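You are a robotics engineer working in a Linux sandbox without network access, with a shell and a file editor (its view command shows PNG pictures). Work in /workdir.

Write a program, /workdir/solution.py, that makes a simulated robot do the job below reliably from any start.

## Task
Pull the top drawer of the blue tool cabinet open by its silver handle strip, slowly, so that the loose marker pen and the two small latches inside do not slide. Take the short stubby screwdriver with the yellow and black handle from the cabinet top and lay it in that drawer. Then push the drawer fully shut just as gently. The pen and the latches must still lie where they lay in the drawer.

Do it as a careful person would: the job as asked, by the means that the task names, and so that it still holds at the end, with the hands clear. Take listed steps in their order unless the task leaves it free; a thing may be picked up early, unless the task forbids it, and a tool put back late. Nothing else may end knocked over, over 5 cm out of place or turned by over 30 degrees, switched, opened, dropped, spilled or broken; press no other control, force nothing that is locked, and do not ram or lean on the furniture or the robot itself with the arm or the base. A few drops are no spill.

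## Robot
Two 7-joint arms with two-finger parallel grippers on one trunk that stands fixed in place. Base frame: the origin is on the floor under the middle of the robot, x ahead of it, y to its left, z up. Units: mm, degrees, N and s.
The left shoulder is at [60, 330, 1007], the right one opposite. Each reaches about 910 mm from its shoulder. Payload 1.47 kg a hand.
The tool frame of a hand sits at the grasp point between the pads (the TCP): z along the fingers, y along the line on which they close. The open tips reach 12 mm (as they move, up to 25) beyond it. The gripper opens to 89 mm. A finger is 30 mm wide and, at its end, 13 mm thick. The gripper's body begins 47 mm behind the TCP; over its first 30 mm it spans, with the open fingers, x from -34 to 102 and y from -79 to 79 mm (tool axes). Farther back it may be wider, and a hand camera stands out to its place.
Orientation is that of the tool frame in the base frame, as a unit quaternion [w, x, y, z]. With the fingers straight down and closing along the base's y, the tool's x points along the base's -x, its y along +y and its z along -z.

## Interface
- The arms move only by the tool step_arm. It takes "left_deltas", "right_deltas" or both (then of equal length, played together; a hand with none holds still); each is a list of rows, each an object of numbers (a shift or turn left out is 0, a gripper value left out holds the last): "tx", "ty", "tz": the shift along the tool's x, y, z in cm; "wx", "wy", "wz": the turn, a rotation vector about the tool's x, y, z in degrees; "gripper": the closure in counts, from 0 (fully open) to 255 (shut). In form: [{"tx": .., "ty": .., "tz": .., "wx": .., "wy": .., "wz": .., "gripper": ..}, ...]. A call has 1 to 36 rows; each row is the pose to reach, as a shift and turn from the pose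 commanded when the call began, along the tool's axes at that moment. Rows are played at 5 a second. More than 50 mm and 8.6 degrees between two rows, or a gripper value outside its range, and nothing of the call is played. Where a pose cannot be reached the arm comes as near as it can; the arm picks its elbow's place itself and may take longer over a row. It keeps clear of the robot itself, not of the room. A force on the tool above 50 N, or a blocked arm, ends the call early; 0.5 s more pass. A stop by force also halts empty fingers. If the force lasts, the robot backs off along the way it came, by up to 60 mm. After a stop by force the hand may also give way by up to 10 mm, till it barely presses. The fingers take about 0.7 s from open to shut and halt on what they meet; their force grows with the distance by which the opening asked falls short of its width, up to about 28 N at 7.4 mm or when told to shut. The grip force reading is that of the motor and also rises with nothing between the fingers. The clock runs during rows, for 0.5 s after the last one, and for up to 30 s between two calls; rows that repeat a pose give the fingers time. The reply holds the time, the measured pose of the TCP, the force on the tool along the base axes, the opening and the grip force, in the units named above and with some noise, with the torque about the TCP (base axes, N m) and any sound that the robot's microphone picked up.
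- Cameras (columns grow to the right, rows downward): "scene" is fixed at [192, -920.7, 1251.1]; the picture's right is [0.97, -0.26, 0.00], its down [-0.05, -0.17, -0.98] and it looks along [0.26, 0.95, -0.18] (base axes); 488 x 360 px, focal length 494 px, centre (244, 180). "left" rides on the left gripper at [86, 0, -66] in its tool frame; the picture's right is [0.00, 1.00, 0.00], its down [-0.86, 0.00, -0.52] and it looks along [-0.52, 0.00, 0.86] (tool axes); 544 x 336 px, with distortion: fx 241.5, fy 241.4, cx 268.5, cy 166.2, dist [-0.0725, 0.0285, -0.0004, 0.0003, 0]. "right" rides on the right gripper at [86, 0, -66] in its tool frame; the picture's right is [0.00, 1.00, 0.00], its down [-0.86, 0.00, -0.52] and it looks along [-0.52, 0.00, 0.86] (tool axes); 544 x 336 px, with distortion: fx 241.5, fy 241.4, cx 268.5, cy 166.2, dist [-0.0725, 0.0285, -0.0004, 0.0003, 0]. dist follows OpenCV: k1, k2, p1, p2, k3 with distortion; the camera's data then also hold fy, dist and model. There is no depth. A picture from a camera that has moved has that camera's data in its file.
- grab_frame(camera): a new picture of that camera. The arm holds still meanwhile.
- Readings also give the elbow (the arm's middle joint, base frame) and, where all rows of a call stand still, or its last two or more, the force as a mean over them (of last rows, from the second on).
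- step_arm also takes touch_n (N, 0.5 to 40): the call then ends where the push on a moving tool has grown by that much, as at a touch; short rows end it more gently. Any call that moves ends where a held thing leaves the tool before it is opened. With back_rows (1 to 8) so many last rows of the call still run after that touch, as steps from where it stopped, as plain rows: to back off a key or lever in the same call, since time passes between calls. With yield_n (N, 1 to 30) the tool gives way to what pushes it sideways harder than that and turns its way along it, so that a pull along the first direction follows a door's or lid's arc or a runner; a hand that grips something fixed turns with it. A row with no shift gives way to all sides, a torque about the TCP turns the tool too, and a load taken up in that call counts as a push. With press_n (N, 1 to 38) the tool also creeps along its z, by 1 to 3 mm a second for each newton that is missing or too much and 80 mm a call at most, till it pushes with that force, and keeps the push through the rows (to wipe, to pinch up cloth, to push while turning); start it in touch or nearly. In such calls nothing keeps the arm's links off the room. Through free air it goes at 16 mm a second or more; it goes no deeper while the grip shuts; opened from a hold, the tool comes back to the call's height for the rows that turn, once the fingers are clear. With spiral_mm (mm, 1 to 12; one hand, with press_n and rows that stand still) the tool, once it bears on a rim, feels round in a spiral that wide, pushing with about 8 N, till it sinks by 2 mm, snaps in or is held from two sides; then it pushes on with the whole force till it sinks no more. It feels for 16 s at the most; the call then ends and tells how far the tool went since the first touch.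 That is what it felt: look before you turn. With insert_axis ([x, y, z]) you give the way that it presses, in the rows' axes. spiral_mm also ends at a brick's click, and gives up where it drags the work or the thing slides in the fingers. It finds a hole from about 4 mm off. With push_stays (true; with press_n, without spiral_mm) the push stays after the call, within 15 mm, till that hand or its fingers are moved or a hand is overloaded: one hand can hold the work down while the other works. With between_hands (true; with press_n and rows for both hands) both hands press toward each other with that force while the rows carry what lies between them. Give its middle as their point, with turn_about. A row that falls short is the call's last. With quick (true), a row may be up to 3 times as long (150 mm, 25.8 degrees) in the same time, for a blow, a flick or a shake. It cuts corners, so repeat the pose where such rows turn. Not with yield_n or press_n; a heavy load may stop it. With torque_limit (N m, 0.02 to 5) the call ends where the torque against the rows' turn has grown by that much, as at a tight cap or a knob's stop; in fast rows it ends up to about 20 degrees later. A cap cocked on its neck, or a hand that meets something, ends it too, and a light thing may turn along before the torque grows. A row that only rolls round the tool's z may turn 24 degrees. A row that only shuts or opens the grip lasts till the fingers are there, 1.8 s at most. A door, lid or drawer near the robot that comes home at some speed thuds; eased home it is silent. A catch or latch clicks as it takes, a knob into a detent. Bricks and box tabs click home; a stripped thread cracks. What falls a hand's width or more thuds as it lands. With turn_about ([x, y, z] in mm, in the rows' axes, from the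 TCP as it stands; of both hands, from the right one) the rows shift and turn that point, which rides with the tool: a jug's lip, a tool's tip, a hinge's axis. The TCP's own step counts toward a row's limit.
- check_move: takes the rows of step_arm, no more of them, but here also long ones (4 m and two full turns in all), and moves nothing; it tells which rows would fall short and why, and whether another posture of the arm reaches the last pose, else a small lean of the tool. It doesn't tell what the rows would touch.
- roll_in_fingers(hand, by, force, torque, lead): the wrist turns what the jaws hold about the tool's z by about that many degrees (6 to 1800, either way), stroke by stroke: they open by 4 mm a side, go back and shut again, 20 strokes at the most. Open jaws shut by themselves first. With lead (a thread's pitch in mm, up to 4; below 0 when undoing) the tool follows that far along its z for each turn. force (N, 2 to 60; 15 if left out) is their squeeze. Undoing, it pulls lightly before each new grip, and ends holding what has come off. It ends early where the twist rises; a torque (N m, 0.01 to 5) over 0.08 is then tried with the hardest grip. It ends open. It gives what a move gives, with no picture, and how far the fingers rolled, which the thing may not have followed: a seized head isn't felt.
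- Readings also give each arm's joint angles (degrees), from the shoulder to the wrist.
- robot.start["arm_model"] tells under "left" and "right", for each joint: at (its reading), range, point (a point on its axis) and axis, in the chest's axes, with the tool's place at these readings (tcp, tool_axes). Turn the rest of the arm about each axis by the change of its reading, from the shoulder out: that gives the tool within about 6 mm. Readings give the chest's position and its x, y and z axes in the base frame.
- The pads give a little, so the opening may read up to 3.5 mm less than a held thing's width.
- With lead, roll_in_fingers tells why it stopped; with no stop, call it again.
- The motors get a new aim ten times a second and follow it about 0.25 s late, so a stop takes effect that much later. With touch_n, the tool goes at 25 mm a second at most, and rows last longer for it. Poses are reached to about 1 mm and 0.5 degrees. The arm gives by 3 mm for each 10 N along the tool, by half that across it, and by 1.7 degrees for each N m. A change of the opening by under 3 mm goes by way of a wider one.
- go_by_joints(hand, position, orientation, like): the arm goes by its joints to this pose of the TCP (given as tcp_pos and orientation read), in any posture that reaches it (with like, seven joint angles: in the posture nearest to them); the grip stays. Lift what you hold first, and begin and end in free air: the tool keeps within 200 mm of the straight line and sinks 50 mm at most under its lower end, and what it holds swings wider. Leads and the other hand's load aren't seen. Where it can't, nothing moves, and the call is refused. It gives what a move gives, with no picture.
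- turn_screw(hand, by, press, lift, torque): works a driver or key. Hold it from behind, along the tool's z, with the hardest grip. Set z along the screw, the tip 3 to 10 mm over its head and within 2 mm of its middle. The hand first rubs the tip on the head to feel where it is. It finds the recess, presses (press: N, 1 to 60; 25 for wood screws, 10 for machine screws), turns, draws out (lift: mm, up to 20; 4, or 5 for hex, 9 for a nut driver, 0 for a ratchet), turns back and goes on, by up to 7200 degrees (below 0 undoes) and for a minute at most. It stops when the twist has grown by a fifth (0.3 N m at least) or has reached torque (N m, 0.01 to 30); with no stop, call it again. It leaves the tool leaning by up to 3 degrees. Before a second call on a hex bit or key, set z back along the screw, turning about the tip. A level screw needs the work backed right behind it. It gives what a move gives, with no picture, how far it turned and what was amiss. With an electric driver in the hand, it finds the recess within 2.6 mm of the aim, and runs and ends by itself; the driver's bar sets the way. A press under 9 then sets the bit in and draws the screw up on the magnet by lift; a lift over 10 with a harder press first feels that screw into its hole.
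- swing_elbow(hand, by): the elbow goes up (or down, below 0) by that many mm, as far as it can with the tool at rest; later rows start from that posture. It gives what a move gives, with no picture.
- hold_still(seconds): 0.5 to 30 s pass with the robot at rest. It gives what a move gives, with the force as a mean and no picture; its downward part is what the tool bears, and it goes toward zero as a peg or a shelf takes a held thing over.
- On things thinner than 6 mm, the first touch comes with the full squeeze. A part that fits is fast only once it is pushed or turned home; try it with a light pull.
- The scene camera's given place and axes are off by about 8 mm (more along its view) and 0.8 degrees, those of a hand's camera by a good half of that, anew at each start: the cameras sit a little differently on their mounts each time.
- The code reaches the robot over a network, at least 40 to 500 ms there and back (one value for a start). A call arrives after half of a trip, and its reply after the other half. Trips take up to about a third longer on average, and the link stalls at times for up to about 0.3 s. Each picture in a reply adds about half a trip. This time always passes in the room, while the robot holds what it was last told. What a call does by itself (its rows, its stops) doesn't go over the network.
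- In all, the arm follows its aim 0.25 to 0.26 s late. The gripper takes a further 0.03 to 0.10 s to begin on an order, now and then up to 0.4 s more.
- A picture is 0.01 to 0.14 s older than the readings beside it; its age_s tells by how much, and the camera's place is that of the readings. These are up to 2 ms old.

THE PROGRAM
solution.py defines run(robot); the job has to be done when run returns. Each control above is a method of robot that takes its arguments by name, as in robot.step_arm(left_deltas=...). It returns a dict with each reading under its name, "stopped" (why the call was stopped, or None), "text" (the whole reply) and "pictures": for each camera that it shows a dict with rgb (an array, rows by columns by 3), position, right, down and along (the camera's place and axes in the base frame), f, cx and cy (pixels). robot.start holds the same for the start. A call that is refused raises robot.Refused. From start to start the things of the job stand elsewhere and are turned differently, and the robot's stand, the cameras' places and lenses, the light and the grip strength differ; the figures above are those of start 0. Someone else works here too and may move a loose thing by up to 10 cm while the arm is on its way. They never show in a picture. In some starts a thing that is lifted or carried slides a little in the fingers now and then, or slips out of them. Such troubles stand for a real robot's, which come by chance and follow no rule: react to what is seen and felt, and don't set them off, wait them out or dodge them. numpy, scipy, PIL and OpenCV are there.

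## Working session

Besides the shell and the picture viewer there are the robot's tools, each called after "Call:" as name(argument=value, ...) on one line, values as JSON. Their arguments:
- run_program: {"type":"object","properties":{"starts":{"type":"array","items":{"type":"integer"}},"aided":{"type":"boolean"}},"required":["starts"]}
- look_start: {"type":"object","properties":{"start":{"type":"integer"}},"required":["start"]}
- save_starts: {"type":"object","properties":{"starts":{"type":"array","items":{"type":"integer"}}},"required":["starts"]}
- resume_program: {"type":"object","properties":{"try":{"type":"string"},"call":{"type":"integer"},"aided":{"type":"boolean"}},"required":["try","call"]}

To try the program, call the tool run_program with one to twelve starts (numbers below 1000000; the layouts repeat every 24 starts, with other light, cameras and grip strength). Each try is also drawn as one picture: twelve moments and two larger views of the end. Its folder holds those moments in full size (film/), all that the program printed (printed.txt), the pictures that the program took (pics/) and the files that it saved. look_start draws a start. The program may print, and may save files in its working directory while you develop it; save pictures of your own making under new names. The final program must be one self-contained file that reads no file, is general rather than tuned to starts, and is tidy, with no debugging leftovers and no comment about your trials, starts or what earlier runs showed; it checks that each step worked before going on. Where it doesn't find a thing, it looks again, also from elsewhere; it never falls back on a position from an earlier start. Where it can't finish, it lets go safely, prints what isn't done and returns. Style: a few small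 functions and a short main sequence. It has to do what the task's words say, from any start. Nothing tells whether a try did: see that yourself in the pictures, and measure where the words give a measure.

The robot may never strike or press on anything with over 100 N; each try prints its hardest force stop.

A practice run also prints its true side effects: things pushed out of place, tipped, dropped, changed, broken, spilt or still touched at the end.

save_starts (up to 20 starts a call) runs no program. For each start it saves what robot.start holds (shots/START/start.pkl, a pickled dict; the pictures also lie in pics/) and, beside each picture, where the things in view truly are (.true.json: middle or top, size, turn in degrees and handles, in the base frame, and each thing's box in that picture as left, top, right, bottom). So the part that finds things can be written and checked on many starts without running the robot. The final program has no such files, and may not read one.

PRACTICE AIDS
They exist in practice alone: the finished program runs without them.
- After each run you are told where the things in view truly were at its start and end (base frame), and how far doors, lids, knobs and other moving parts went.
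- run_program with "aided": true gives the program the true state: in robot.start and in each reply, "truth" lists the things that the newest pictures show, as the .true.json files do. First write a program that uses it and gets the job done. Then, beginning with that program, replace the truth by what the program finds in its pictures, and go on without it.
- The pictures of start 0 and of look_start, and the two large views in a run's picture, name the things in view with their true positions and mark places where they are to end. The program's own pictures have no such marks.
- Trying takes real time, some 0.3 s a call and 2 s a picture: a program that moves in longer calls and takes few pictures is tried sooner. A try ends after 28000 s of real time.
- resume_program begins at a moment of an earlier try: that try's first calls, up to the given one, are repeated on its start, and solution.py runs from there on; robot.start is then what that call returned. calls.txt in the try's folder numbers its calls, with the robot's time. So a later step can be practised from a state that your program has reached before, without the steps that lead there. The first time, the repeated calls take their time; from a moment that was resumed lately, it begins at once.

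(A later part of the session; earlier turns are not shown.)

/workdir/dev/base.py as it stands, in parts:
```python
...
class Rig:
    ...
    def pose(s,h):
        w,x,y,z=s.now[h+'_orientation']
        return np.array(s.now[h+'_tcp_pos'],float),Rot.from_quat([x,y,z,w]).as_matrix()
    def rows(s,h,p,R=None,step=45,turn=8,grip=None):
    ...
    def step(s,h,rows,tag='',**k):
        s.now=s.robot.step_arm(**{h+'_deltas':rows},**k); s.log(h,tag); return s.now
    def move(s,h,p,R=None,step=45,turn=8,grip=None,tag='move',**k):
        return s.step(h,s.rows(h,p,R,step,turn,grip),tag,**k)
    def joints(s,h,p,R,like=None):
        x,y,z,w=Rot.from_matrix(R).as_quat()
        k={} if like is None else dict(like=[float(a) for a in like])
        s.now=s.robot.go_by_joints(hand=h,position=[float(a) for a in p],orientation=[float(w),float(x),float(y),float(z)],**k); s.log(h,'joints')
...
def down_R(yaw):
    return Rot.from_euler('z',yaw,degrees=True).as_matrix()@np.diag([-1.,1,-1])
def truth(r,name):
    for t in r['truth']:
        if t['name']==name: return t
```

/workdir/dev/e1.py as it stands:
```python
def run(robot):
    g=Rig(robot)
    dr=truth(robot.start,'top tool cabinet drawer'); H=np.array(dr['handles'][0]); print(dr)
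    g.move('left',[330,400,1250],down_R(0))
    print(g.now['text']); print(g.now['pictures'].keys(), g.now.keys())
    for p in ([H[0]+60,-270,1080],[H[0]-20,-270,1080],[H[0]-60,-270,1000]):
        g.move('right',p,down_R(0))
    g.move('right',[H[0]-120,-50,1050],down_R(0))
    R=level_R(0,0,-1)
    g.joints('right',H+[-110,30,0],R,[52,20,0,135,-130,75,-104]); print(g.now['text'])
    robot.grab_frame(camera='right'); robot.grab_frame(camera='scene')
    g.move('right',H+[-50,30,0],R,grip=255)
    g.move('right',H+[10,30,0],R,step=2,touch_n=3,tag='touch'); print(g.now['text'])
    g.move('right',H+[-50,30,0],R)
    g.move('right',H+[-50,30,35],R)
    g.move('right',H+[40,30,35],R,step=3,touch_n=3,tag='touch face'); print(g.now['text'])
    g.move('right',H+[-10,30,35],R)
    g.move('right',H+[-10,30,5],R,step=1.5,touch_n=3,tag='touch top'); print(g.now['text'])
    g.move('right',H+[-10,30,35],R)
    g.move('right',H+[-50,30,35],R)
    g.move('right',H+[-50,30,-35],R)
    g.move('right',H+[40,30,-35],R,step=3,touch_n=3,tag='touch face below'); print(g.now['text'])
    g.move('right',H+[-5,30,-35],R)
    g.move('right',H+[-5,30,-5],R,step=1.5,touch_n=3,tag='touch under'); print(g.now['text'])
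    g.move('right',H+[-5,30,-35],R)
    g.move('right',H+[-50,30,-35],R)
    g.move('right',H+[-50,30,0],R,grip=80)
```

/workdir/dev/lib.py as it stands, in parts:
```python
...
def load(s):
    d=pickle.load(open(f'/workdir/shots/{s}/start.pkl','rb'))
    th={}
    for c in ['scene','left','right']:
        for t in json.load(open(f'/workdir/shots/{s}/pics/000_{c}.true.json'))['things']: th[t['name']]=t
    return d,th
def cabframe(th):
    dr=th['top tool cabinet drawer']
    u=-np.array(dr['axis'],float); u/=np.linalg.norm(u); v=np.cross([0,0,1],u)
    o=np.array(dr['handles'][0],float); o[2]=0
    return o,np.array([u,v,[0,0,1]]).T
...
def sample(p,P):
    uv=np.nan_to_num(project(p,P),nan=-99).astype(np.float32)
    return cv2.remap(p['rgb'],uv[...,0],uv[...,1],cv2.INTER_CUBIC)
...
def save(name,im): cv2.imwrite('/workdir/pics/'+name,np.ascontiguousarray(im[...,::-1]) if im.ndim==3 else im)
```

```bash
cd /workdir/runs/004_start4; ls pics | grep png; grep -E "^(move|touch|joints|pull|shut)" printed.txt; python3 - <<'EOF'
import re,ast
for l in open('printed.txt'):
    if l.startswith('[{'):
        print([(t['name'],t.get('centre',t.get('top')),t.get('now',t.get('yaw'))) for t in ast.literal_eval(l) if t['name'] in('latch','marker pen','top tool cabinet drawer')])
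import glob
from PIL import Image
fs=sorted(glob.glob('pics/*.png'))[3:]
im=Image.new('RGB',(544*3,360*3))
for i,f in enumerate(fs): im.paste(Image.open(f),((i%3)*544,(i//3)*360))
im.save('/workdir/pics/z.png')
EOF
```

```text
034_right.png
037_right.png
049_left.png
052_left.png
055_left.png
056_scene.png
058_left.png
060_left.png
move t 46.2 right [531.0, 29.9, 913.7] [0.5, -0.499, 0.501, -0.5] F [0.4, 0.3, -0.4] M [0.02, -0.01, 0.03] w 54.3 0.1 q [46.9, 25.1, 9.3, 127.8, -122.9, 77.8, -114.9] stop None
shut t 49.3 right [530.7, 30.0, 915.8] [0.502, -0.498, 0.498, -0.502] F [-0.9, -0.7, 3.1] M [-0.24, -0.24, 0.02] w 23.5 23.3 q [47.0, 25.1, 9.3, 127.8, -123.0, 78.3, -115.0] stop None
pull t 51.8 right [530.6, 30.0, 915.8] [0.503, -0.497, 0.497, -0.503] F [2.4, 0.8, 1.4] M [-0.38, -0.07, 0.17] w 23.5 22.2 q [47.1, 25.1, 9.3, 127.8, -123.0, 78.5, -114.9] stop None
pull t 53.9 right [530.2, 30.0, 916.0] [-0.503, 0.497, -0.497, 0.503] F [7.3, 2.0, 0.6] M [0.01, -0.34, 0.28] w 23.5 22.6 q [47.2, 25.1, 9.3, 127.9, -122.9, 78.6, -114.9] stop None
pull t 56.1 right [529.4, 30.0, 916.0] [-0.503, 0.497, -0.497, 0.503] F [10.8, 4.6, 1.2] M [-0.01, -0.37, 0.33] w 23.5 22.6 q [47.3, 25.0, 9.3, 128.0, -122.8, 78.7, -114.9] stop None
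pull t 58.2 right [529.1, 29.9, 916.0] [-0.503, 0.497, -0.497, 0.503] F [12.7, 5.1, 0.2] M [-0.03, -0.34, 0.27] w 23.5 22.2 q [47.3, 25.0, 9.3, 128.1, -122.8, 78.7, -114.9] stop None
pull t 60.4 right [528.1, 29.9, 916.0] [-0.503, 0.497, -0.497, 0.503] F [14.3, 6.4, -0.2] M [-0.57, -0.25, 0.0] w 23.5 22.6 q [47.4, 24.9, 9.4, 128.2, -122.7, 78.8, -114.9] stop None
pull t 62.5 right [525.3, 29.9, 916.1] [-0.503, 0.497, -0.497, 0.503] F [13.9, 6.6, 0.0] M [-0.37, -0.28, 0.03] w 23.5 22.2 q [47.6, 24.7, 9.6, 128.6, -122.4, 79.1, -114.8] stop None
move t 64.4 left [400.3, 198.7, 1249.2] [-0.001, 0.001, 1.0, 0.001] F [0.3, -0.1, -0.2] M [-0.03, -0.05, 0.0] w 88.7 0.1 q [60.0, -13.5, -30.0, 80.7, -7.2, 111.0, -151.9] stop None
pull t 71.5 right [441.2, 29.8, 915.9] [-0.502, 0.497, -0.498, 0.503] F [4.6, 1.4, 2.0] M [-0.05, -0.5, -0.16] w 23.5 23.3 q [53.5, 20.2, 15.0, 136.9, -112.7, 86.2, -113.7] stop None
pull t 79.0 right [360.8, 30.0, 916.0] [-0.502, 0.497, -0.498, 0.503] F [4.8, 0.7, 3.7] M [0.0, -0.57, -0.14] w 23.5 22.7 q [60.1, 18.1, 21.4, 141.1, -101.4, 93.0, -112.7] stop None
pull t 86.5 right [281.1, 29.9, 915.9] [-0.502, 0.496, -0.498, 0.504] F [4.8, 2.2, 3.1] M [-0.37, -0.49, -0.31] w 23.5 22.9 q [67.2, 18.7, 28.0, 141.5, -89.6, 100.2, -111.5] stop None
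move t 88.7 left [448.1, 151.3, 1151.0] [-0.002, 0.0, 1.0, 0.001] F [0.0, 0.2, 0.4] M [0.0, 0.02, 0.0] w 88.7 0.1 q [59.2, -8.9, -30.6, 94.7, -4.5, 93.1, -151.3] stop None
move t 92.0 left [487.9, 71.4, 1149.3] [0.003, 0.566, 0.824, -0.001] F [0.1, -0.7, -0.3] M [0.03, 0.0, 0.0] w 88.7 0.0 q [174.7, -75.2, -38.6, 71.9, -89.5, 142.6, -175.1] stop None
[('top tool cabinet drawer', [607.0, 0.0, 872.0], 89.0), ('latch', [610.0, -130.0, 859.0], -7.0), ('marker pen', [553.0, 43.0, 861.0], -60.0)]
[('top tool cabinet drawer', [527.0, 0.0, 872.0], 169.3), ('latch', [530.0, -130.0, 859.0], -7.0), ('marker pen', [473.0, 43.0, 861.0], -60.0)]
[('top tool cabinet drawer', [448.0, 0.0, 872.0], 248.7), ('latch', [450.0, -130.0, 859.0], -7.0), ('latch', [599.0, -232.0, 859.0], 148.0), ('marker pen', [393.0, 43.0, 861.0], -60.0)]
[('top tool cabinet drawer', [447.0, 0.0, 872.0], 248.9), ('latch', [450.0, -130.0, 859.0], -7.0), ('latch', [598.0, -232.0, 859.0], 148.0), ('marker pen', [393.0, 43.0, 861.0], -60.0)]
[('top tool cabinet drawer', [447.0, 0.0, 872.0], 249.3), ('latch', [449.0, -130.0, 859.0], -7.0), ('latch', [598.0, -232.0, 859.0], 148.0), ('marker pen', [393.0, 43.0, 861.0], -60.0)]
```

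View /workdir/pics/z.png

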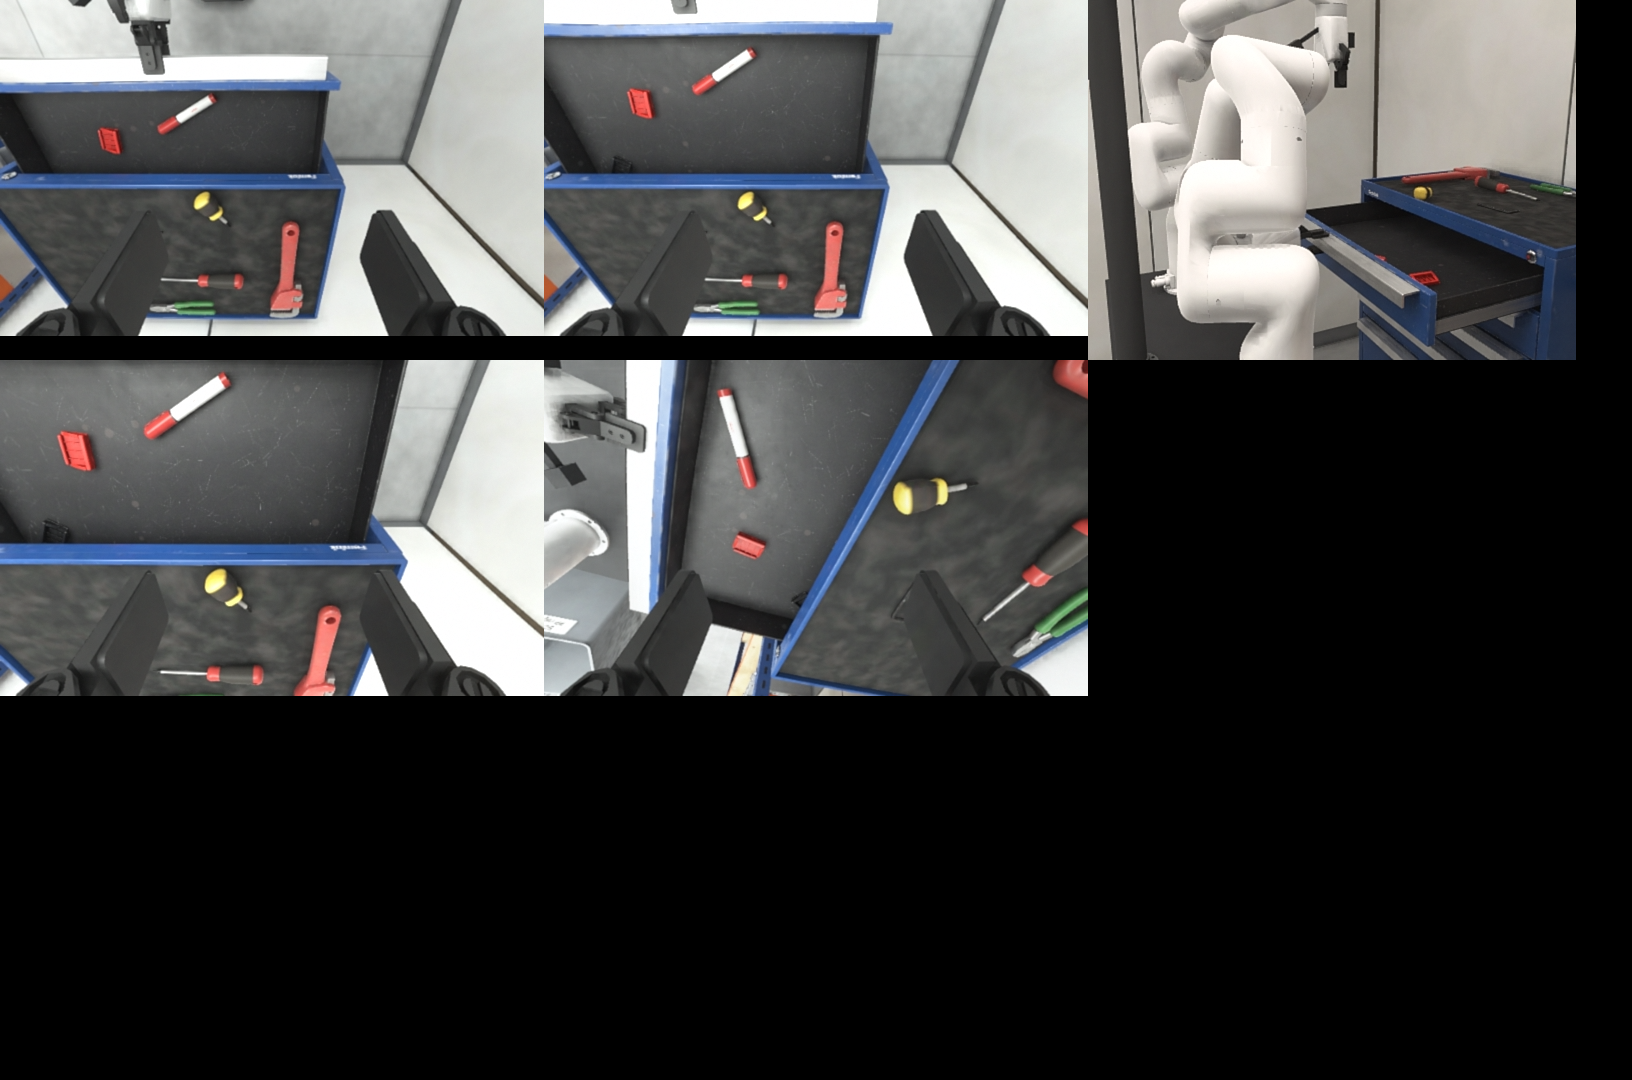

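```bash
cd /workdir/dev; cat > m2.py <<'EOF'
from lib import *
def view(s,h,axis):
    d,_=load(s); p=d['pictures']['scene']; T=np.array(d[h+'_tcp_pos']); R=np.diag([-1.,1,-1])
    A,Z=np.meshgrid(np.arange(-140,140,.4),np.arange(-320,40,.4))
    L=np.zeros(A.shape+(3,)); L[...,axis]=A; L[...,2]=Z
    m=sample(p,T+L@R.T).copy()
    for a in range(-120,140,20):
        x=int((a+140)/.4); cv2.line(m,(x,0),(x,m.shape[0]),(255,0,0) if a==0 else (0,160,255),1); cv2.putText(m,str(a),(x+1,m.shape[0]-4),0,0.35,(255,0,0))
    for z in range(-300,40,20):
        y=int((z+320)/.4); cv2.line(m,(0,y),(m.shape[1],y),(255,0,0) if z==0 else (0,160,255),1); cv2.putText(m,str(z),(2,y-2),0,0.35,(255,0,0))
    return m
save('z.png',np.hstack([view(11,'right',0),view(1,'left',1)]))
EOF
python3 m2.py
```

```text
(no output)
```

View /workdir/pics/z.png

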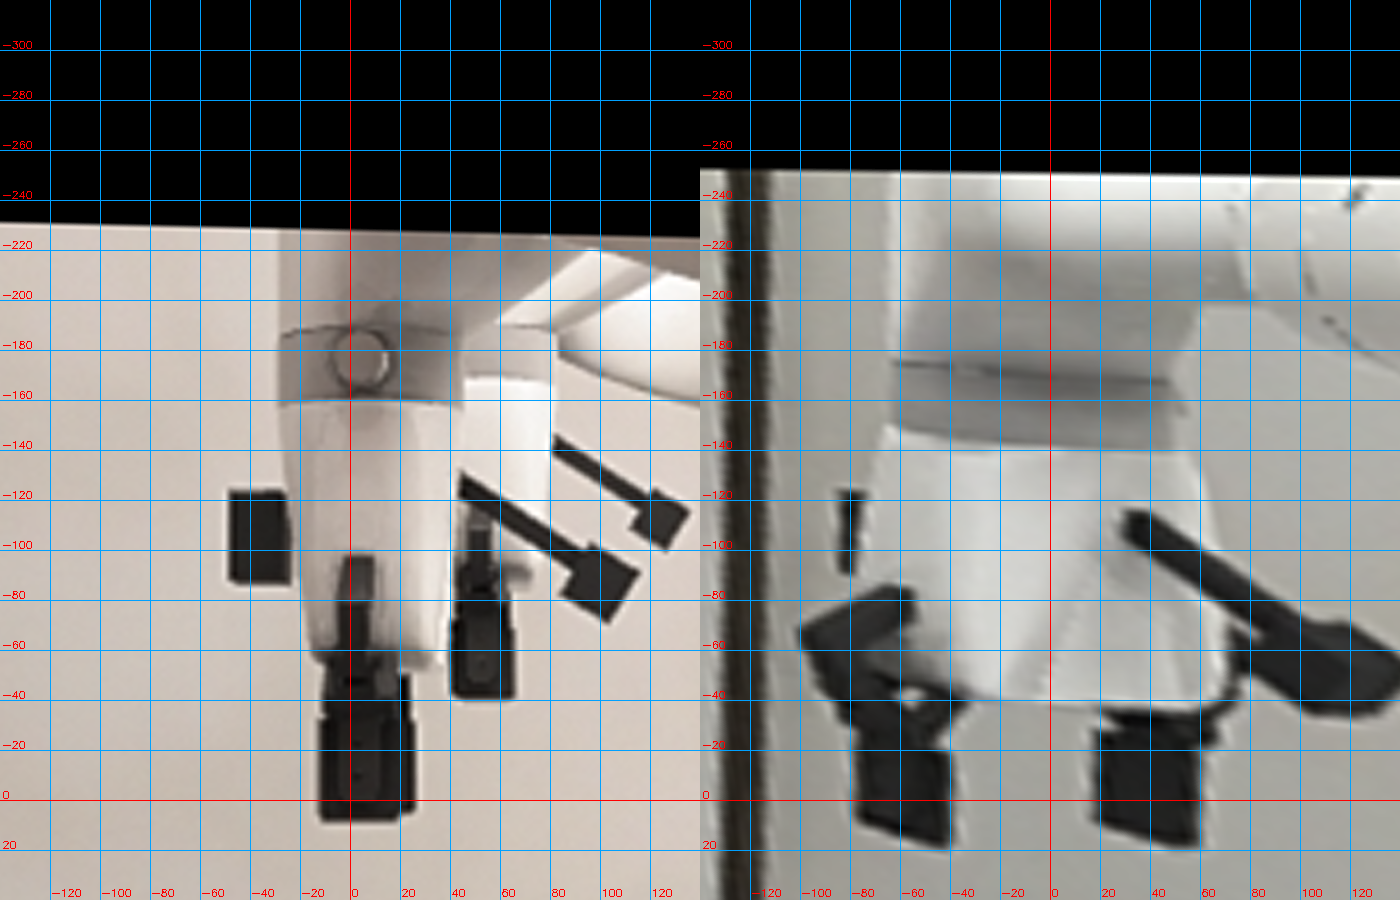

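```bash
cd /workdir/dev; cat > m3.py <<'EOF'
from lib import *
ims=[]
for s in range(24):
    best=None
    for s2 in (s,s+24):
      if s2>=40: continue
      d,th=load(s2); o,R=cabframe(th)
      U,V=np.meshgrid(np.arange(500,0,-1.7),np.arange(350,-350,-1.7),indexing='ij')
      P=o+np.stack([U,V,U*0+976],-1)@R.T
      for c in ('left','right'):
        m=sample(d['pictures'][c],P).astype(int)
        sc=((np.minimum(m[...,0],m[...,1])-m[...,2])>50).sum()*3+((m[...,0]-m[...,1])>60).sum()
        if best is None or sc>best[0]: best=(sc,m.astype(np.uint8))
    m=best[1].copy(); cv2.putText(m,str(s),(14,24),0,0.7,(255,255,0),2)
    sd=th['stubby screwdriver']; q=(np.array(sd['handles'][0])-o)@R
    cv2.circle(m,(int((350-q[1])/1.7),int((500-q[0])/1.7)),2,(0,255,255),-1)
    ims.append(m)
save('z.png',np.vstack([np.hstack(ims[i:i+4]) for i in range(0,24,4)]))
EOF
python3 m3.py
```

```text
(no output)
```

View /workdir/pics/z.png

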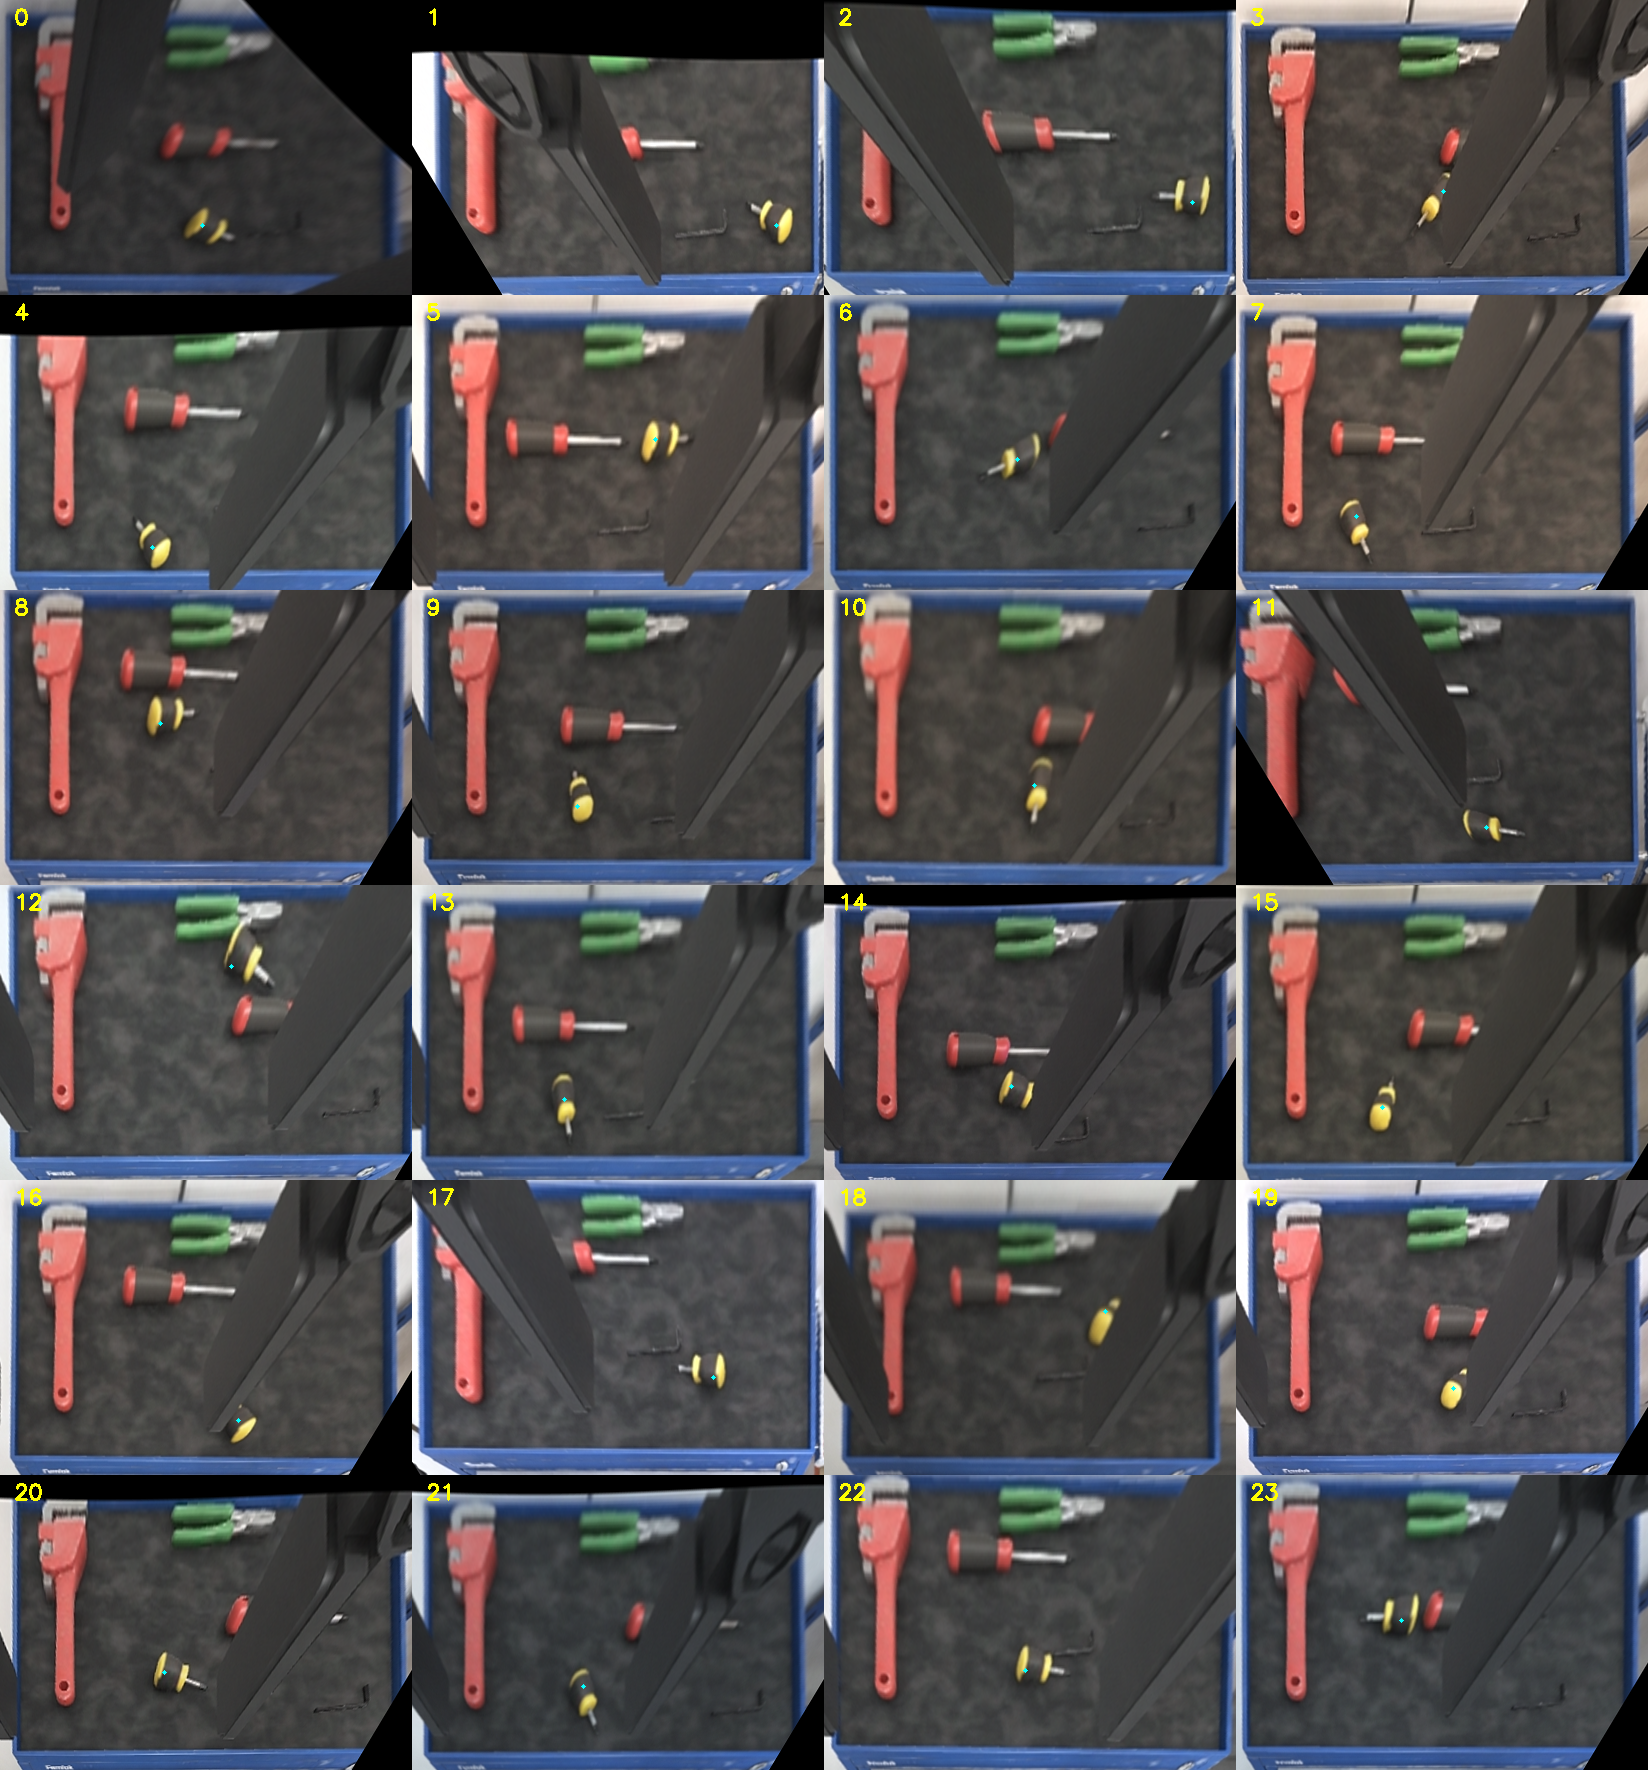

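```bash
cd /workdir/dev; cat > m4.py <<'EOF'
from lib import *
ims=[]
for z,sc in ((0,3.),(900,3.)):
    acc=[]
    for s in range(40):
        d,th=load(s); o,R=cabframe(th)
        U,V=np.meshgrid(np.arange(900,-700,-sc),np.arange(1200,-1500,-sc),indexing='ij')
        P=o+np.stack([U,V,U*0+z],-1)@R.T
        for c in ('left','right'): acc.append(sample(d['pictures'][c],P))
    m=np.median(np.array(acc),0).astype(np.uint8)
    for u in range(-600,900,100): y=int((900-u)/sc); cv2.line(m,(0,y),(12,y),(255,0,0)); cv2.putText(m,str(u),(14,y+4),0,0.35,(255,0,0))
    for v in range(-1400,1200,200): x=int((1200-v)/sc); cv2.line(m,(x,0),(x,12),(255,0,0)); cv2.putText(m,str(v),(x-10,22),0,0.35,(255,0,0))
    ims.append(m)
save('z.png',np.vstack(ims))
EOF
python3 m4.py
```

```text
(no output)
```

View /workdir/pics/z.png

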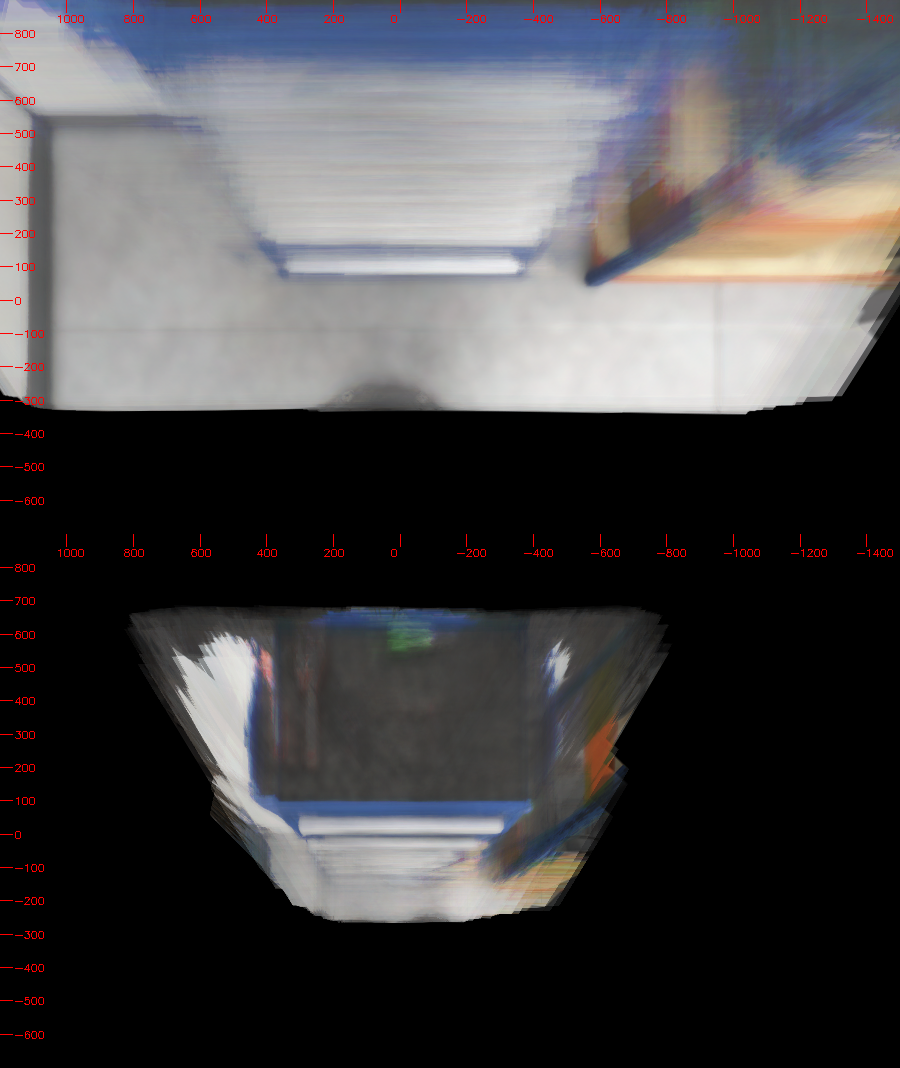

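```bash
cd /workdir; tail -3 runs/004_start4/calls.txt; cat > dev/e3.py <<'EOF'
def cam_down(yaw):
    return down_R(yaw)@Rot.from_euler('y',31.1,degrees=True).as_matrix()
def now(robot,c='scene'):
    r=robot.grab_frame(camera=c)
    print([(t['name'],t.get('centre',t.get('top')),t.get('now',t.get('yaw'))) for t in r['truth'] if t['name'] in('latch','marker pen','top tool cabinet drawer','stubby screwdriver')])
def run(robot):
    g=Rig(robot)
    g.move('left',[450,150,1200],down_R(0))
    g.step('right',[dict(gripper=100)]*5,'open'); 
    g.step('right',[dict(tz=-1),dict(tz=-2),dict(tz=-3),dict(tz=-3),dict(tz=-3)],'back'); now(robot,'left')
    R=cam_down(180); print(R)
    g.joints('left',[380,0,1130],R,[45,10,0,90,0,60,40]); now(robot,'left')
    g.move('left',[570,91,1100],R); now(robot,'left')
    g.move('left',[570,91,1030],R); now(robot,'left')
    g.move('left',[600,91,1060],down_R(121)); now(robot,'left')
    g.move('left',[400,200,1250],down_R(121)); 
    g.joints('left',[400,200,1250],down_R(0),[60,-13,-30,80,-7,111,-151])
    g.step('right',[dict(tz=1),dict(tz=2),dict(tz=3),dict(tz=3),dict(tz=3)],'in')
    g.step('right',[dict(gripper=a) for a in (150,170,200,255,255,255)],'shut')
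    for k in range(3):
        n=30
        g.step('right',[dict(tz=7.4*(0.5-0.5*np.cos(np.pi*i/n))) for i in range(1,n+1)]+[dict(tz=7.4)]*2,'push'); now(robot,'left')
    for k in range(18):
        r=g.step('right',[dict(tz=0.1*a) for a in (0.5,1,1.5,2,2,2,2)],'push'); print('   ',truth(r,'top tool cabinet drawer')['now'],[l for l in r['text'].split('\n') if 'sound' in l or 'hear' in l])
    for k in range(18):
        r=g.step('right',[dict(tz=-0.1*a) for a in (0.5,1,1.5,2,2,2,2)],'pull'); print('   ',truth(r,'top tool cabinet drawer')['now'],[l for l in r['text'].split('\n') if 'sound' in l or 'hear' in l])
    for k in range(3):
        n=30
        r=g.step('right',[dict(tz=-7.4*(0.5-0.5*np.cos(np.pi*i/n)),tx=0.15*(0.5-0.5*np.cos(np.pi*i/n))) for i in range(1,n+1)]+[dict(tz=-7.4,tx=0.15)]*2,'pull yield',yield_n=4); print(r['text'].split('chest axes')[1]); now(robot,'left')
EOF
cat dev/base.py dev/e3.py > solution.py
```

```text
44 88.9 s grab_frame
45 92.0 s step_arm
46 92.2 s grab_frame
```

Call:
resume_program(try="004_start4", call=44, aided=true)

```text
start 4: the program ran to its end; ended at 238 s after 64 calls; force stops 0; side effects: tool cabinet drawer6 is still touched; picture: runs/005_start4/film.png
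truly, at the start (base frame, mm): top tool cabinet drawer middle [696.0, 0.0, 872.0], slid to 0.0 (shut 0.0, open 375.0); stubby screwdriver middle [626.0, 105.0, 976.0], turned 31.0 degrees; hex key middle [708.0, -60.0, 962.0], turned -84.0 degrees
truly, at the end (base frame, mm): top tool cabinet drawer middle [455.0, 0.0, 872.0], slid to 241.4 (shut 0.0, open 375.0); stubby screwdriver middle [631.0, 5.0, 976.0], turned 17.0 degrees; top tool cabinet drawer inside top [545.0, 0.0, 852.0], turned -90.0 degrees; latch middle [457.0, -130.0, 859.0], turned -7.0 degrees; latch middle [606.0, -232.0, 859.0], turned 148.0 degrees; marker pen middle [401.0, 43.0, 861.0], turned -60.0 degrees; hex key middle [708.0, -60.0, 962.0], turned -84.0 degrees; second tool cabinet drawer middle [696.0, 0.0, 779.0], slid to 0.0 (shut 0.0, open 375.0)
truly, parts that move: top tool cabinet drawer slides from 0 (shut) to 375 (open) mm: 0 at the start, 0 to 248.9 on the way, 241.4 at the end; second tool cabinet drawer slides from 0 (shut) to 375 (open) mm: 0 at the start, 0 to 0 on the way, 0 at the end; third tool cabinet drawer slides from 0 (shut) to 375 (open) mm: 0 at the start, 0 to 0 on the way, 0 at the end; fourth tool cabinet drawer slides from 0 (shut) to 375 (open) mm: 0 at the start, 0 to 0 on the way, 0 at the end
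 0.497, -0.498, 0.503] F [10.9, 4.1, 0.2] M [-0.32, -0.4, 0.0] w 23.7 22.0 q [48.0, 24.1, 10.1, 129.7, -121.5, 79.8, -114.7] stop None
    11.0 []
pull t 206.9 right [513.9, 28.9, 915.9] [-0.502, 0.497, -0.498, 0.503] F [9.1, 3.5, 0.5] M [-0.18, -0.31, -0.35] w 23.7 22.0 q [48.2, 23.9, 10.3, 130.0, -121.3, 80.0, -114.6] stop None
    13.7 []
pull t 209.0 right [511.1, 28.7, 915.9] [-0.502, 0.497, -0.498, 0.503] F [6.5, 2.4, 2.1] M [-0.32, -0.47, -0.15] w 23.7 22.4 q [48.3, 23.7, 10.4, 130.3, -121.0, 80.2, -114.6] stop None
    16.3 []
pull t 211.2 right [507.1, 28.7, 915.8] [-0.502, 0.497, -0.498, 0.503] F [5.1, 1.0, 4.0] M [-0.28, -0.48, -0.24] w 23.7 22.0 q [48.6, 23.5, 10.7, 130.8, -120.6, 80.5, -114.5] stop None
    20.2 []
pull t 213.3 right [505.8, 28.9, 915.9] [-0.503, 0.497, -0.497, 0.503] F [5.4, 0.5, 2.6] M [-0.27, -0.2, -0.05] w 23.7 21.9 q [48.7, 23.4, 10.7, 131.0, -120.5, 80.6, -114.5] stop None
    21.7 []
pull t 215.5 right [503.7, 28.9, 915.9] [-0.503, 0.497, -0.497, 0.503] F [5.9, -0.2, 3.2] M [-0.32, -0.23, -0.07] w 23.7 22.9 q [48.8, 23.2, 10.8, 131.2, -120.3, 80.8, -114.5] stop None
    23.7 []
pull yield t 222.6 right [430.1, 28.9, 915.8] [-0.504, 0.496, -0.496, 0.504] F [1.8, 0.3, 3.1] M [-0.09, -0.27, -0.24] w 23.7 22.5 q [54.3, 19.8, 15.8, 137.9, -111.4, 87.4, -113.4] stop None
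: [[1.0, 0.0, 0.0], [0.0, 1.0, 0.0], [0.0, 0.0, 1.0]]
[('top tool cabinet drawer', [599.0, 0.0, 872.0], 97.3), ('stubby screwdriver', [631.0, 5.0, 976.0], 17.0), ('latch', [601.0, -130.0, 859.0], -7.0), ('marker pen', [545.0, 43.0, 861.0], -60.0)]
pull yield t 230.1 right [358.1, 29.1, 916.0] [-0.504, 0.496, -0.496, 0.504] F [3.6, -0.2, 1.9] M [-0.03, 0.05, 0.25] w 23.7 22.6 q [60.2, 18.1, 21.6, 141.5, -101.2, 93.5, -112.4] stop None
: [[1.0, 0.0, -0.0001], [0.0, 1.0, 0.0], [0.0001, 0.0, 1.0]]
[('top tool cabinet drawer', [527.0, 0.0, 872.0], 169.3), ('stubby screwdriver', [631.0, 5.0, 976.0], 17.0), ('latch', [529.0, -130.0, 859.0], -7.0), ('marker pen', [473.0, 43.0, 861.0], -60.0)]
pull yield t 237.6 right [285.9, 28.8, 916.1] [-0.503, 0.494, -0.497, 0.506] F [0.7, -0.9, 1.0] M [-0.03, -0.15, -0.12] w 23.7 22.5 q [66.8, 18.9, 27.7, 141.5, -90.2, 100.3, -111.4] stop None
: [[1.0, 0.0, 0.0], [0.0, 1.0, 0.0], [0.0, 0.0, 1.0]]
[('top tool cabinet drawer', [455.0, 0.0, 872.0], 241.4), ('stubby screwdriver', [631.0, 5.0, 976.0], 17.0), ('latch', [457.0, -130.0, 859.0], -7.0), ('latch', [606.0, -232.0, 859.0], 148.0), ('marker pen', [401.0, 43.0, 861.0], -60.0)]
```

```bash
cd /workdir/runs/005_start4; python3 - <<'EOF'
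import re
for l in open('printed.txt'):
    l=l.rstrip()
    l=re.sub(r' \[-?0\.\d+, -?0\.\d+, -?[01]\.\d+, -?0\.\d+\] F',' F',l); l=re.sub(r'M \[.*?\] ','',l)
    if l.startswith(('push','pull')): l=re.sub(r' q \[.*','',l); print(l,end=' ')
    elif l.startswith('[('): print(l.replace('top tool cabinet ','').replace('stubby ',''))
    else: print(l)
import glob
from PIL import Image
fs=sorted(glob.glob('pics/*.png')); print(fs)
fs=[f for f in fs if not f.startswith('pics/000')][:6]
im=Image.new('RGB',(544*3,340*2))
for i,f in enumerate(fs): im.paste(Image.open(f),((i%3)*544,(i//3)*340))
im.save('/workdir/pics/z.png')
EOF
```

```text
move t 89.4 left [450.1, 150.3, 1200.0] F [0.5, 0.4, 0.3] w 88.7 0.1 q [58.3, -4.5, -31.2, 82.3, -2.3, 101.5, -153.4] stop None
open t 91.9 right [281.0, 29.7, 916.1] F [0.4, 0.3, 0.2] w 54.5 0.0 q [67.2, 18.8, 28.0, 141.5, -89.6, 100.3, -111.5] stop None
back t 93.7 right [248.2, 29.2, 913.8] F [-0.3, 0.1, 0.2] w 54.5 0.1 q [70.2, 19.8, 30.7, 140.6, -84.9, 103.0, -110.6] stop None
[('drawer', [447.0, 0.0, 872.0], 248.9), ('screwdriver', [626.0, 105.0, 976.0], 31.0), ('latch', [450.0, -130.0, 859.0], -7.0), ('latch', [598.0, -232.0, 859.0], 148.0), ('marker pen', [393.0, 43.0, 861.0], -60.0)]
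[[ 0.9 -0.   0.5]
 [-0.  -1.  -0. ]
 [ 0.5  0.  -0.9]]
joints t 99.2 left [380.2, -0.1, 1130.3] F [-0.1, -0.1, 0.5] w 88.7 0.1 q [52.8, -18.1, 3.9, 117.0, -26.8, 65.5, 64.4] stop None
[('drawer', [447.0, 0.0, 872.0], 248.9), ('screwdriver', [626.0, 105.0, 976.0], 31.0), ('latch', [450.0, -130.0, 859.0], -7.0), ('latch', [598.0, -232.0, 859.0], 148.0), ('marker pen', [393.0, 43.0, 861.0], -60.0)]
move t 101.5 left [568.9, 92.2, 1100.2] F [-0.1, 0.7, -0.4] w 88.7 0.0 q [42.1, -4.3, -11.9, 110.5, -21.7, 48.0, 41.1] stop None
[('drawer', [447.0, 0.0, 872.0], 248.9), ('screwdriver', [626.0, 105.0, 976.0], 31.0), ('latch', [450.0, -130.0, 859.0], -7.0), ('marker pen', [393.0, 43.0, 861.0], -60.0)]
move t 103.0 left [570.1, 91.2, 1029.9] F [-0.4, -0.1, -0.4] w 88.7 0.0 q [40.7, -1.8, -11.7, 119.1, -25.2, 37.3, 45.9] stop None
[('drawer', [447.0, 0.0, 872.0], 248.9), ('screwdriver', [632.0, 30.0, 977.0], 19.0), ('latch', [450.0, -130.0, 859.0], -7.0), ('marker pen', [393.0, 43.0, 861.0], -60.0)]
move t 105.9 left [600.9, 88.9, 1060.3] F [1.1, -0.2, 0.1] w 88.7 0.1 q [33.2, 25.2, -13.4, 68.8, 6.0, 86.8, -38.5] stop None
[('drawer', [447.0, 0.0, 872.0], 248.9), ('screwdriver', [631.0, 5.0, 976.0], 17.0), ('latch', [450.0, -130.0, 859.0], -7.0), ('marker pen', [393.0, 43.0, 861.0], -60.0)]
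move t 108.4 left [398.6, 199.1, 1249.8] F [0.5, -0.6, -0.2] w 88.7 0.0 q [35.1, -11.6, -11.0, 80.9, -2.5, 110.7, -35.6] stop None
joints t 111.6 left [399.6, 200.3, 1249.6] F [-0.6, -0.7, 0.0] w 88.7 0.0 q [55.0, -13.4, -26.2, 81.2, -6.4, 110.5, -153.0] stop None
in t 113.3 right [278.7, 28.5, 913.7] F [-0.5, -0.1, -0.2] w 54.5 0.1 q [67.2, 18.8, 28.4, 141.6, -89.2, 100.0, -111.1] stop None
shut t 116.0 right [278.7, 28.9, 916.2] F [-1.0, -0.9, 5.0] w 23.7 22.0 q [67.2, 18.5, 28.4, 141.8, -89.3, 100.1, -111.4] stop None
push t 123.1 right [350.3, 28.7, 916.0] F [-4.8, -3.4, 5.4] w 23.7 22.3 [('drawer', [519.0, 0.0, 872.0], 177.3), ('screwdriver', [631.0, 5.0, 976.0], 17.0), ('latch', [522.0, -130.0, 859.0], -7.0), ('marker pen', [465.0, 43.0, 861.0], -60.0)]
push t 130.6 right [424.0, 28.8, 915.9] F [-5.9, -4.6, 5.8] w 23.7 22.6 [('drawer', [592.0, 0.0, 872.0], 103.7), ('screwdriver', [631.0, 5.0, 976.0], 17.0), ('latch', [595.0, -130.0, 859.0], -7.0), ('marker pen', [538.0, 43.0, 861.0], -60.0)]
push t 138.1 right [498.3, 28.8, 915.9] F [-3.4, -3.8, 3.6] w 23.7 22.4 [('drawer', [666.0, 0.0, 872.0], 29.7), ('screwdriver', [631.0, 5.0, 976.0], 17.0), ('marker pen', [612.0, 43.0, 861.0], -60.0)]
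push t 140.6 right [501.2, 28.8, 916.0] F [-4.8, -3.6, 4.8] w 23.7 22.4     27.0 []
push t 142.7 right [502.4, 28.8, 915.9] F [-3.0, -2.8, 3.3] w 23.7 22.5     25.6 []
push t 144.9 right [505.0, 28.9, 916.0] F [-5.3, -3.6, 3.5] w 23.7 22.7     23.1 []
push t 147.0 right [506.3, 28.8, 916.2] F [-5.6, -4.0, 4.9] w 23.7 22.3     21.8 []
push t 149.1 right [508.6, 28.9, 916.1] F [-5.6, -3.4, 5.2] w 23.7 22.6     19.4 []
push t 151.3 right [510.7, 28.8, 916.2] F [-3.6, -2.8, 3.3] w 23.7 22.1     17.3 []
push t 153.4 right [514.9, 29.0, 915.9] F [-0.6, -1.6, 4.3] w 23.7 22.4     13.1 []
push t 155.6 right [517.7, 28.5, 915.9] F [2.4, -0.6, 3.4] w 23.7 22.1     10.4 []
push t 157.7 right [521.5, 29.0, 916.1] F [4.2, -0.4, 3.8] w 23.7 22.6     6.4 []
push t 159.8 right [524.1, 28.8, 916.1] F [7.9, 0.8, 1.3] w 23.7 22.0     3.8 []
push t 162.0 right [525.8, 28.9, 916.0] F [7.0, 1.0, 1.6] w 23.7 22.2     2.3 []
push t 164.1 right [526.7, 28.9, 915.9] F [3.5, -0.1, 3.0] w 23.7 22.6     1.4 []
push t 166.3 right [527.1, 28.9, 915.9] F [0.7, -1.3, 4.4] w 23.7 21.8     1.0 ['heard: click']
push t 168.4 right [527.9, 29.0, 916.0] F [-2.6, -3.0, 5.5] w 23.7 22.7     0.4 []
push t 170.5 right [528.2, 29.0, 916.0] F [-5.3, -3.3, 5.9] w 23.7 22.5     -0.0 []
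push t 172.7 right [528.2, 29.0, 916.0] F [-8.5, -3.5, 6.0] w 23.7 22.3     -0.0 []
push t 174.8 right [528.3, 28.9, 916.0] F [-14.0, -6.4, 7.8] w 23.7 22.4     -0.0 []
push t 176.9 right [528.3, 28.9, 916.0] F [-17.1, -8.8, 9.9] w 23.7 21.8     -0.0 []
pull t 179.1 right [528.3, 29.0, 916.0] F [-13.5, -6.4, 7.7] w 23.7 22.5     -0.0 []
pull t 181.2 right [528.3, 29.0, 916.0] F [-9.1, -5.1, 7.4] w 23.7 22.4     -0.0 []
pull t 183.4 right [528.4, 29.0, 916.0] F [-4.4, -2.7, 5.6] w 23.7 22.3     -0.0 []
pull t 185.5 right [528.4, 29.0, 916.0] F [-2.4, -3.7, 5.2] w 23.7 22.6     -0.0 []
pull t 187.7 right [528.3, 29.0, 916.0] F [2.5, -1.4, 3.9] w 23.7 22.3     0.0 []
pull t 189.8 right [528.0, 29.1, 916.0] F [6.8, 0.5, 2.9] w 23.7 22.8     0.3 []
pull t 191.9 right [527.5, 29.1, 916.0] F [8.7, 1.5, 3.3] w 23.7 21.8     0.8 []
pull t 194.1 right [526.4, 29.1, 916.1] F [12.0, 4.2, 1.3] w 23.7 22.2     1.6 []
pull t 196.2 right [525.9, 29.0, 916.1] F [13.5, 3.8, 1.1] w 23.7 22.5     2.0 []
pull t 198.3 right [525.1, 29.1, 916.2] F [15.9, 6.7, -0.2] w 23.7 22.5     2.6 []
pull t 200.5 right [521.8, 28.9, 916.2] F [14.9, 5.6, -0.2] w 23.7 22.0     6.0 []
pull t 202.6 right [518.9, 28.8, 916.0] F [11.1, 2.7, 1.7] w 23.7 22.4     8.7 []
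pull t 204.8 right [516.5, 28.9, 916.0] F [10.9, 4.1, 0.2] w 23.7 22.0     11.0 []
pull t 206.9 right [513.9, 28.9, 915.9] F [9.1, 3.5, 0.5] w 23.7 22.0     13.7 []
pull t 209.0 right [511.1, 28.7, 915.9] F [6.5, 2.4, 2.1] w 23.7 22.4     16.3 []
pull t 211.2 right [507.1, 28.7, 915.8] F [5.1, 1.0, 4.0] w 23.7 22.0     20.2 []
pull t 213.3 right [505.8, 28.9, 915.9] F [5.4, 0.5, 2.6] w 23.7 21.9     21.7 []
pull t 215.5 right [503.7, 28.9, 915.9] F [5.9, -0.2, 3.2] w 23.7 22.9     23.7 []
pull yield t 222.6 right [430.1, 28.9, 915.8] F [1.8, 0.3, 3.1] w 23.7 22.5 : [[1.0, 0.0, 0.0], [0.0, 1.0, 0.0], [0.0, 0.0, 1.0]]
[('drawer', [599.0, 0.0, 872.0], 97.3), ('screwdriver', [631.0, 5.0, 976.0], 17.0), ('latch', [601.0, -130.0, 859.0], -7.0), ('marker pen', [545.0, 43.0, 861.0], -60.0)]
pull yield t 230.1 right [358.1, 29.1, 916.0] F [3.6, -0.2, 1.9] w 23.7 22.6 : [[1.0, 0.0, -0.0001], [0.0, 1.0, 0.0], [0.0001, 0.0, 1.0]]
[('drawer', [527.0, 0.0, 872.0], 169.3), ('screwdriver', [631.0, 5.0, 976.0], 17.0), ('latch', [529.0, -130.0, 859.0], -7.0), ('marker pen', [473.0, 43.0, 861.0], -60.0)]
pull yield t 237.6 right [285.9, 28.8, 916.1] F [0.7, -0.9, 1.0] w 23.7 22.5 : [[1.0, 0.0, 0.0], [0.0, 1.0, 0.0], [0.0, 0.0, 1.0]]
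[('drawer', [455.0, 0.0, 872.0], 241.4), ('screwdriver', [631.0, 5.0, 976.0], 17.0), ('latch', [457.0, -130.0, 859.0], -7.0), ('latch', [606.0, -232.0, 859.0], 148.0), ('marker pen', [401.0, 43.0, 861.0], -60.0)]
['pics/060_left.png', 'pics/065_left.png', 'pics/068_left.png', 'pics/070_left.png', 'pics/072_left.png', 'pics/075_left.png', 'pics/083_left.png', 'pics/086_left.png', 'pics/089_left.png', 'pics/135_left.png', 'pics/137_left.png', 'pics/140_left.png']
```

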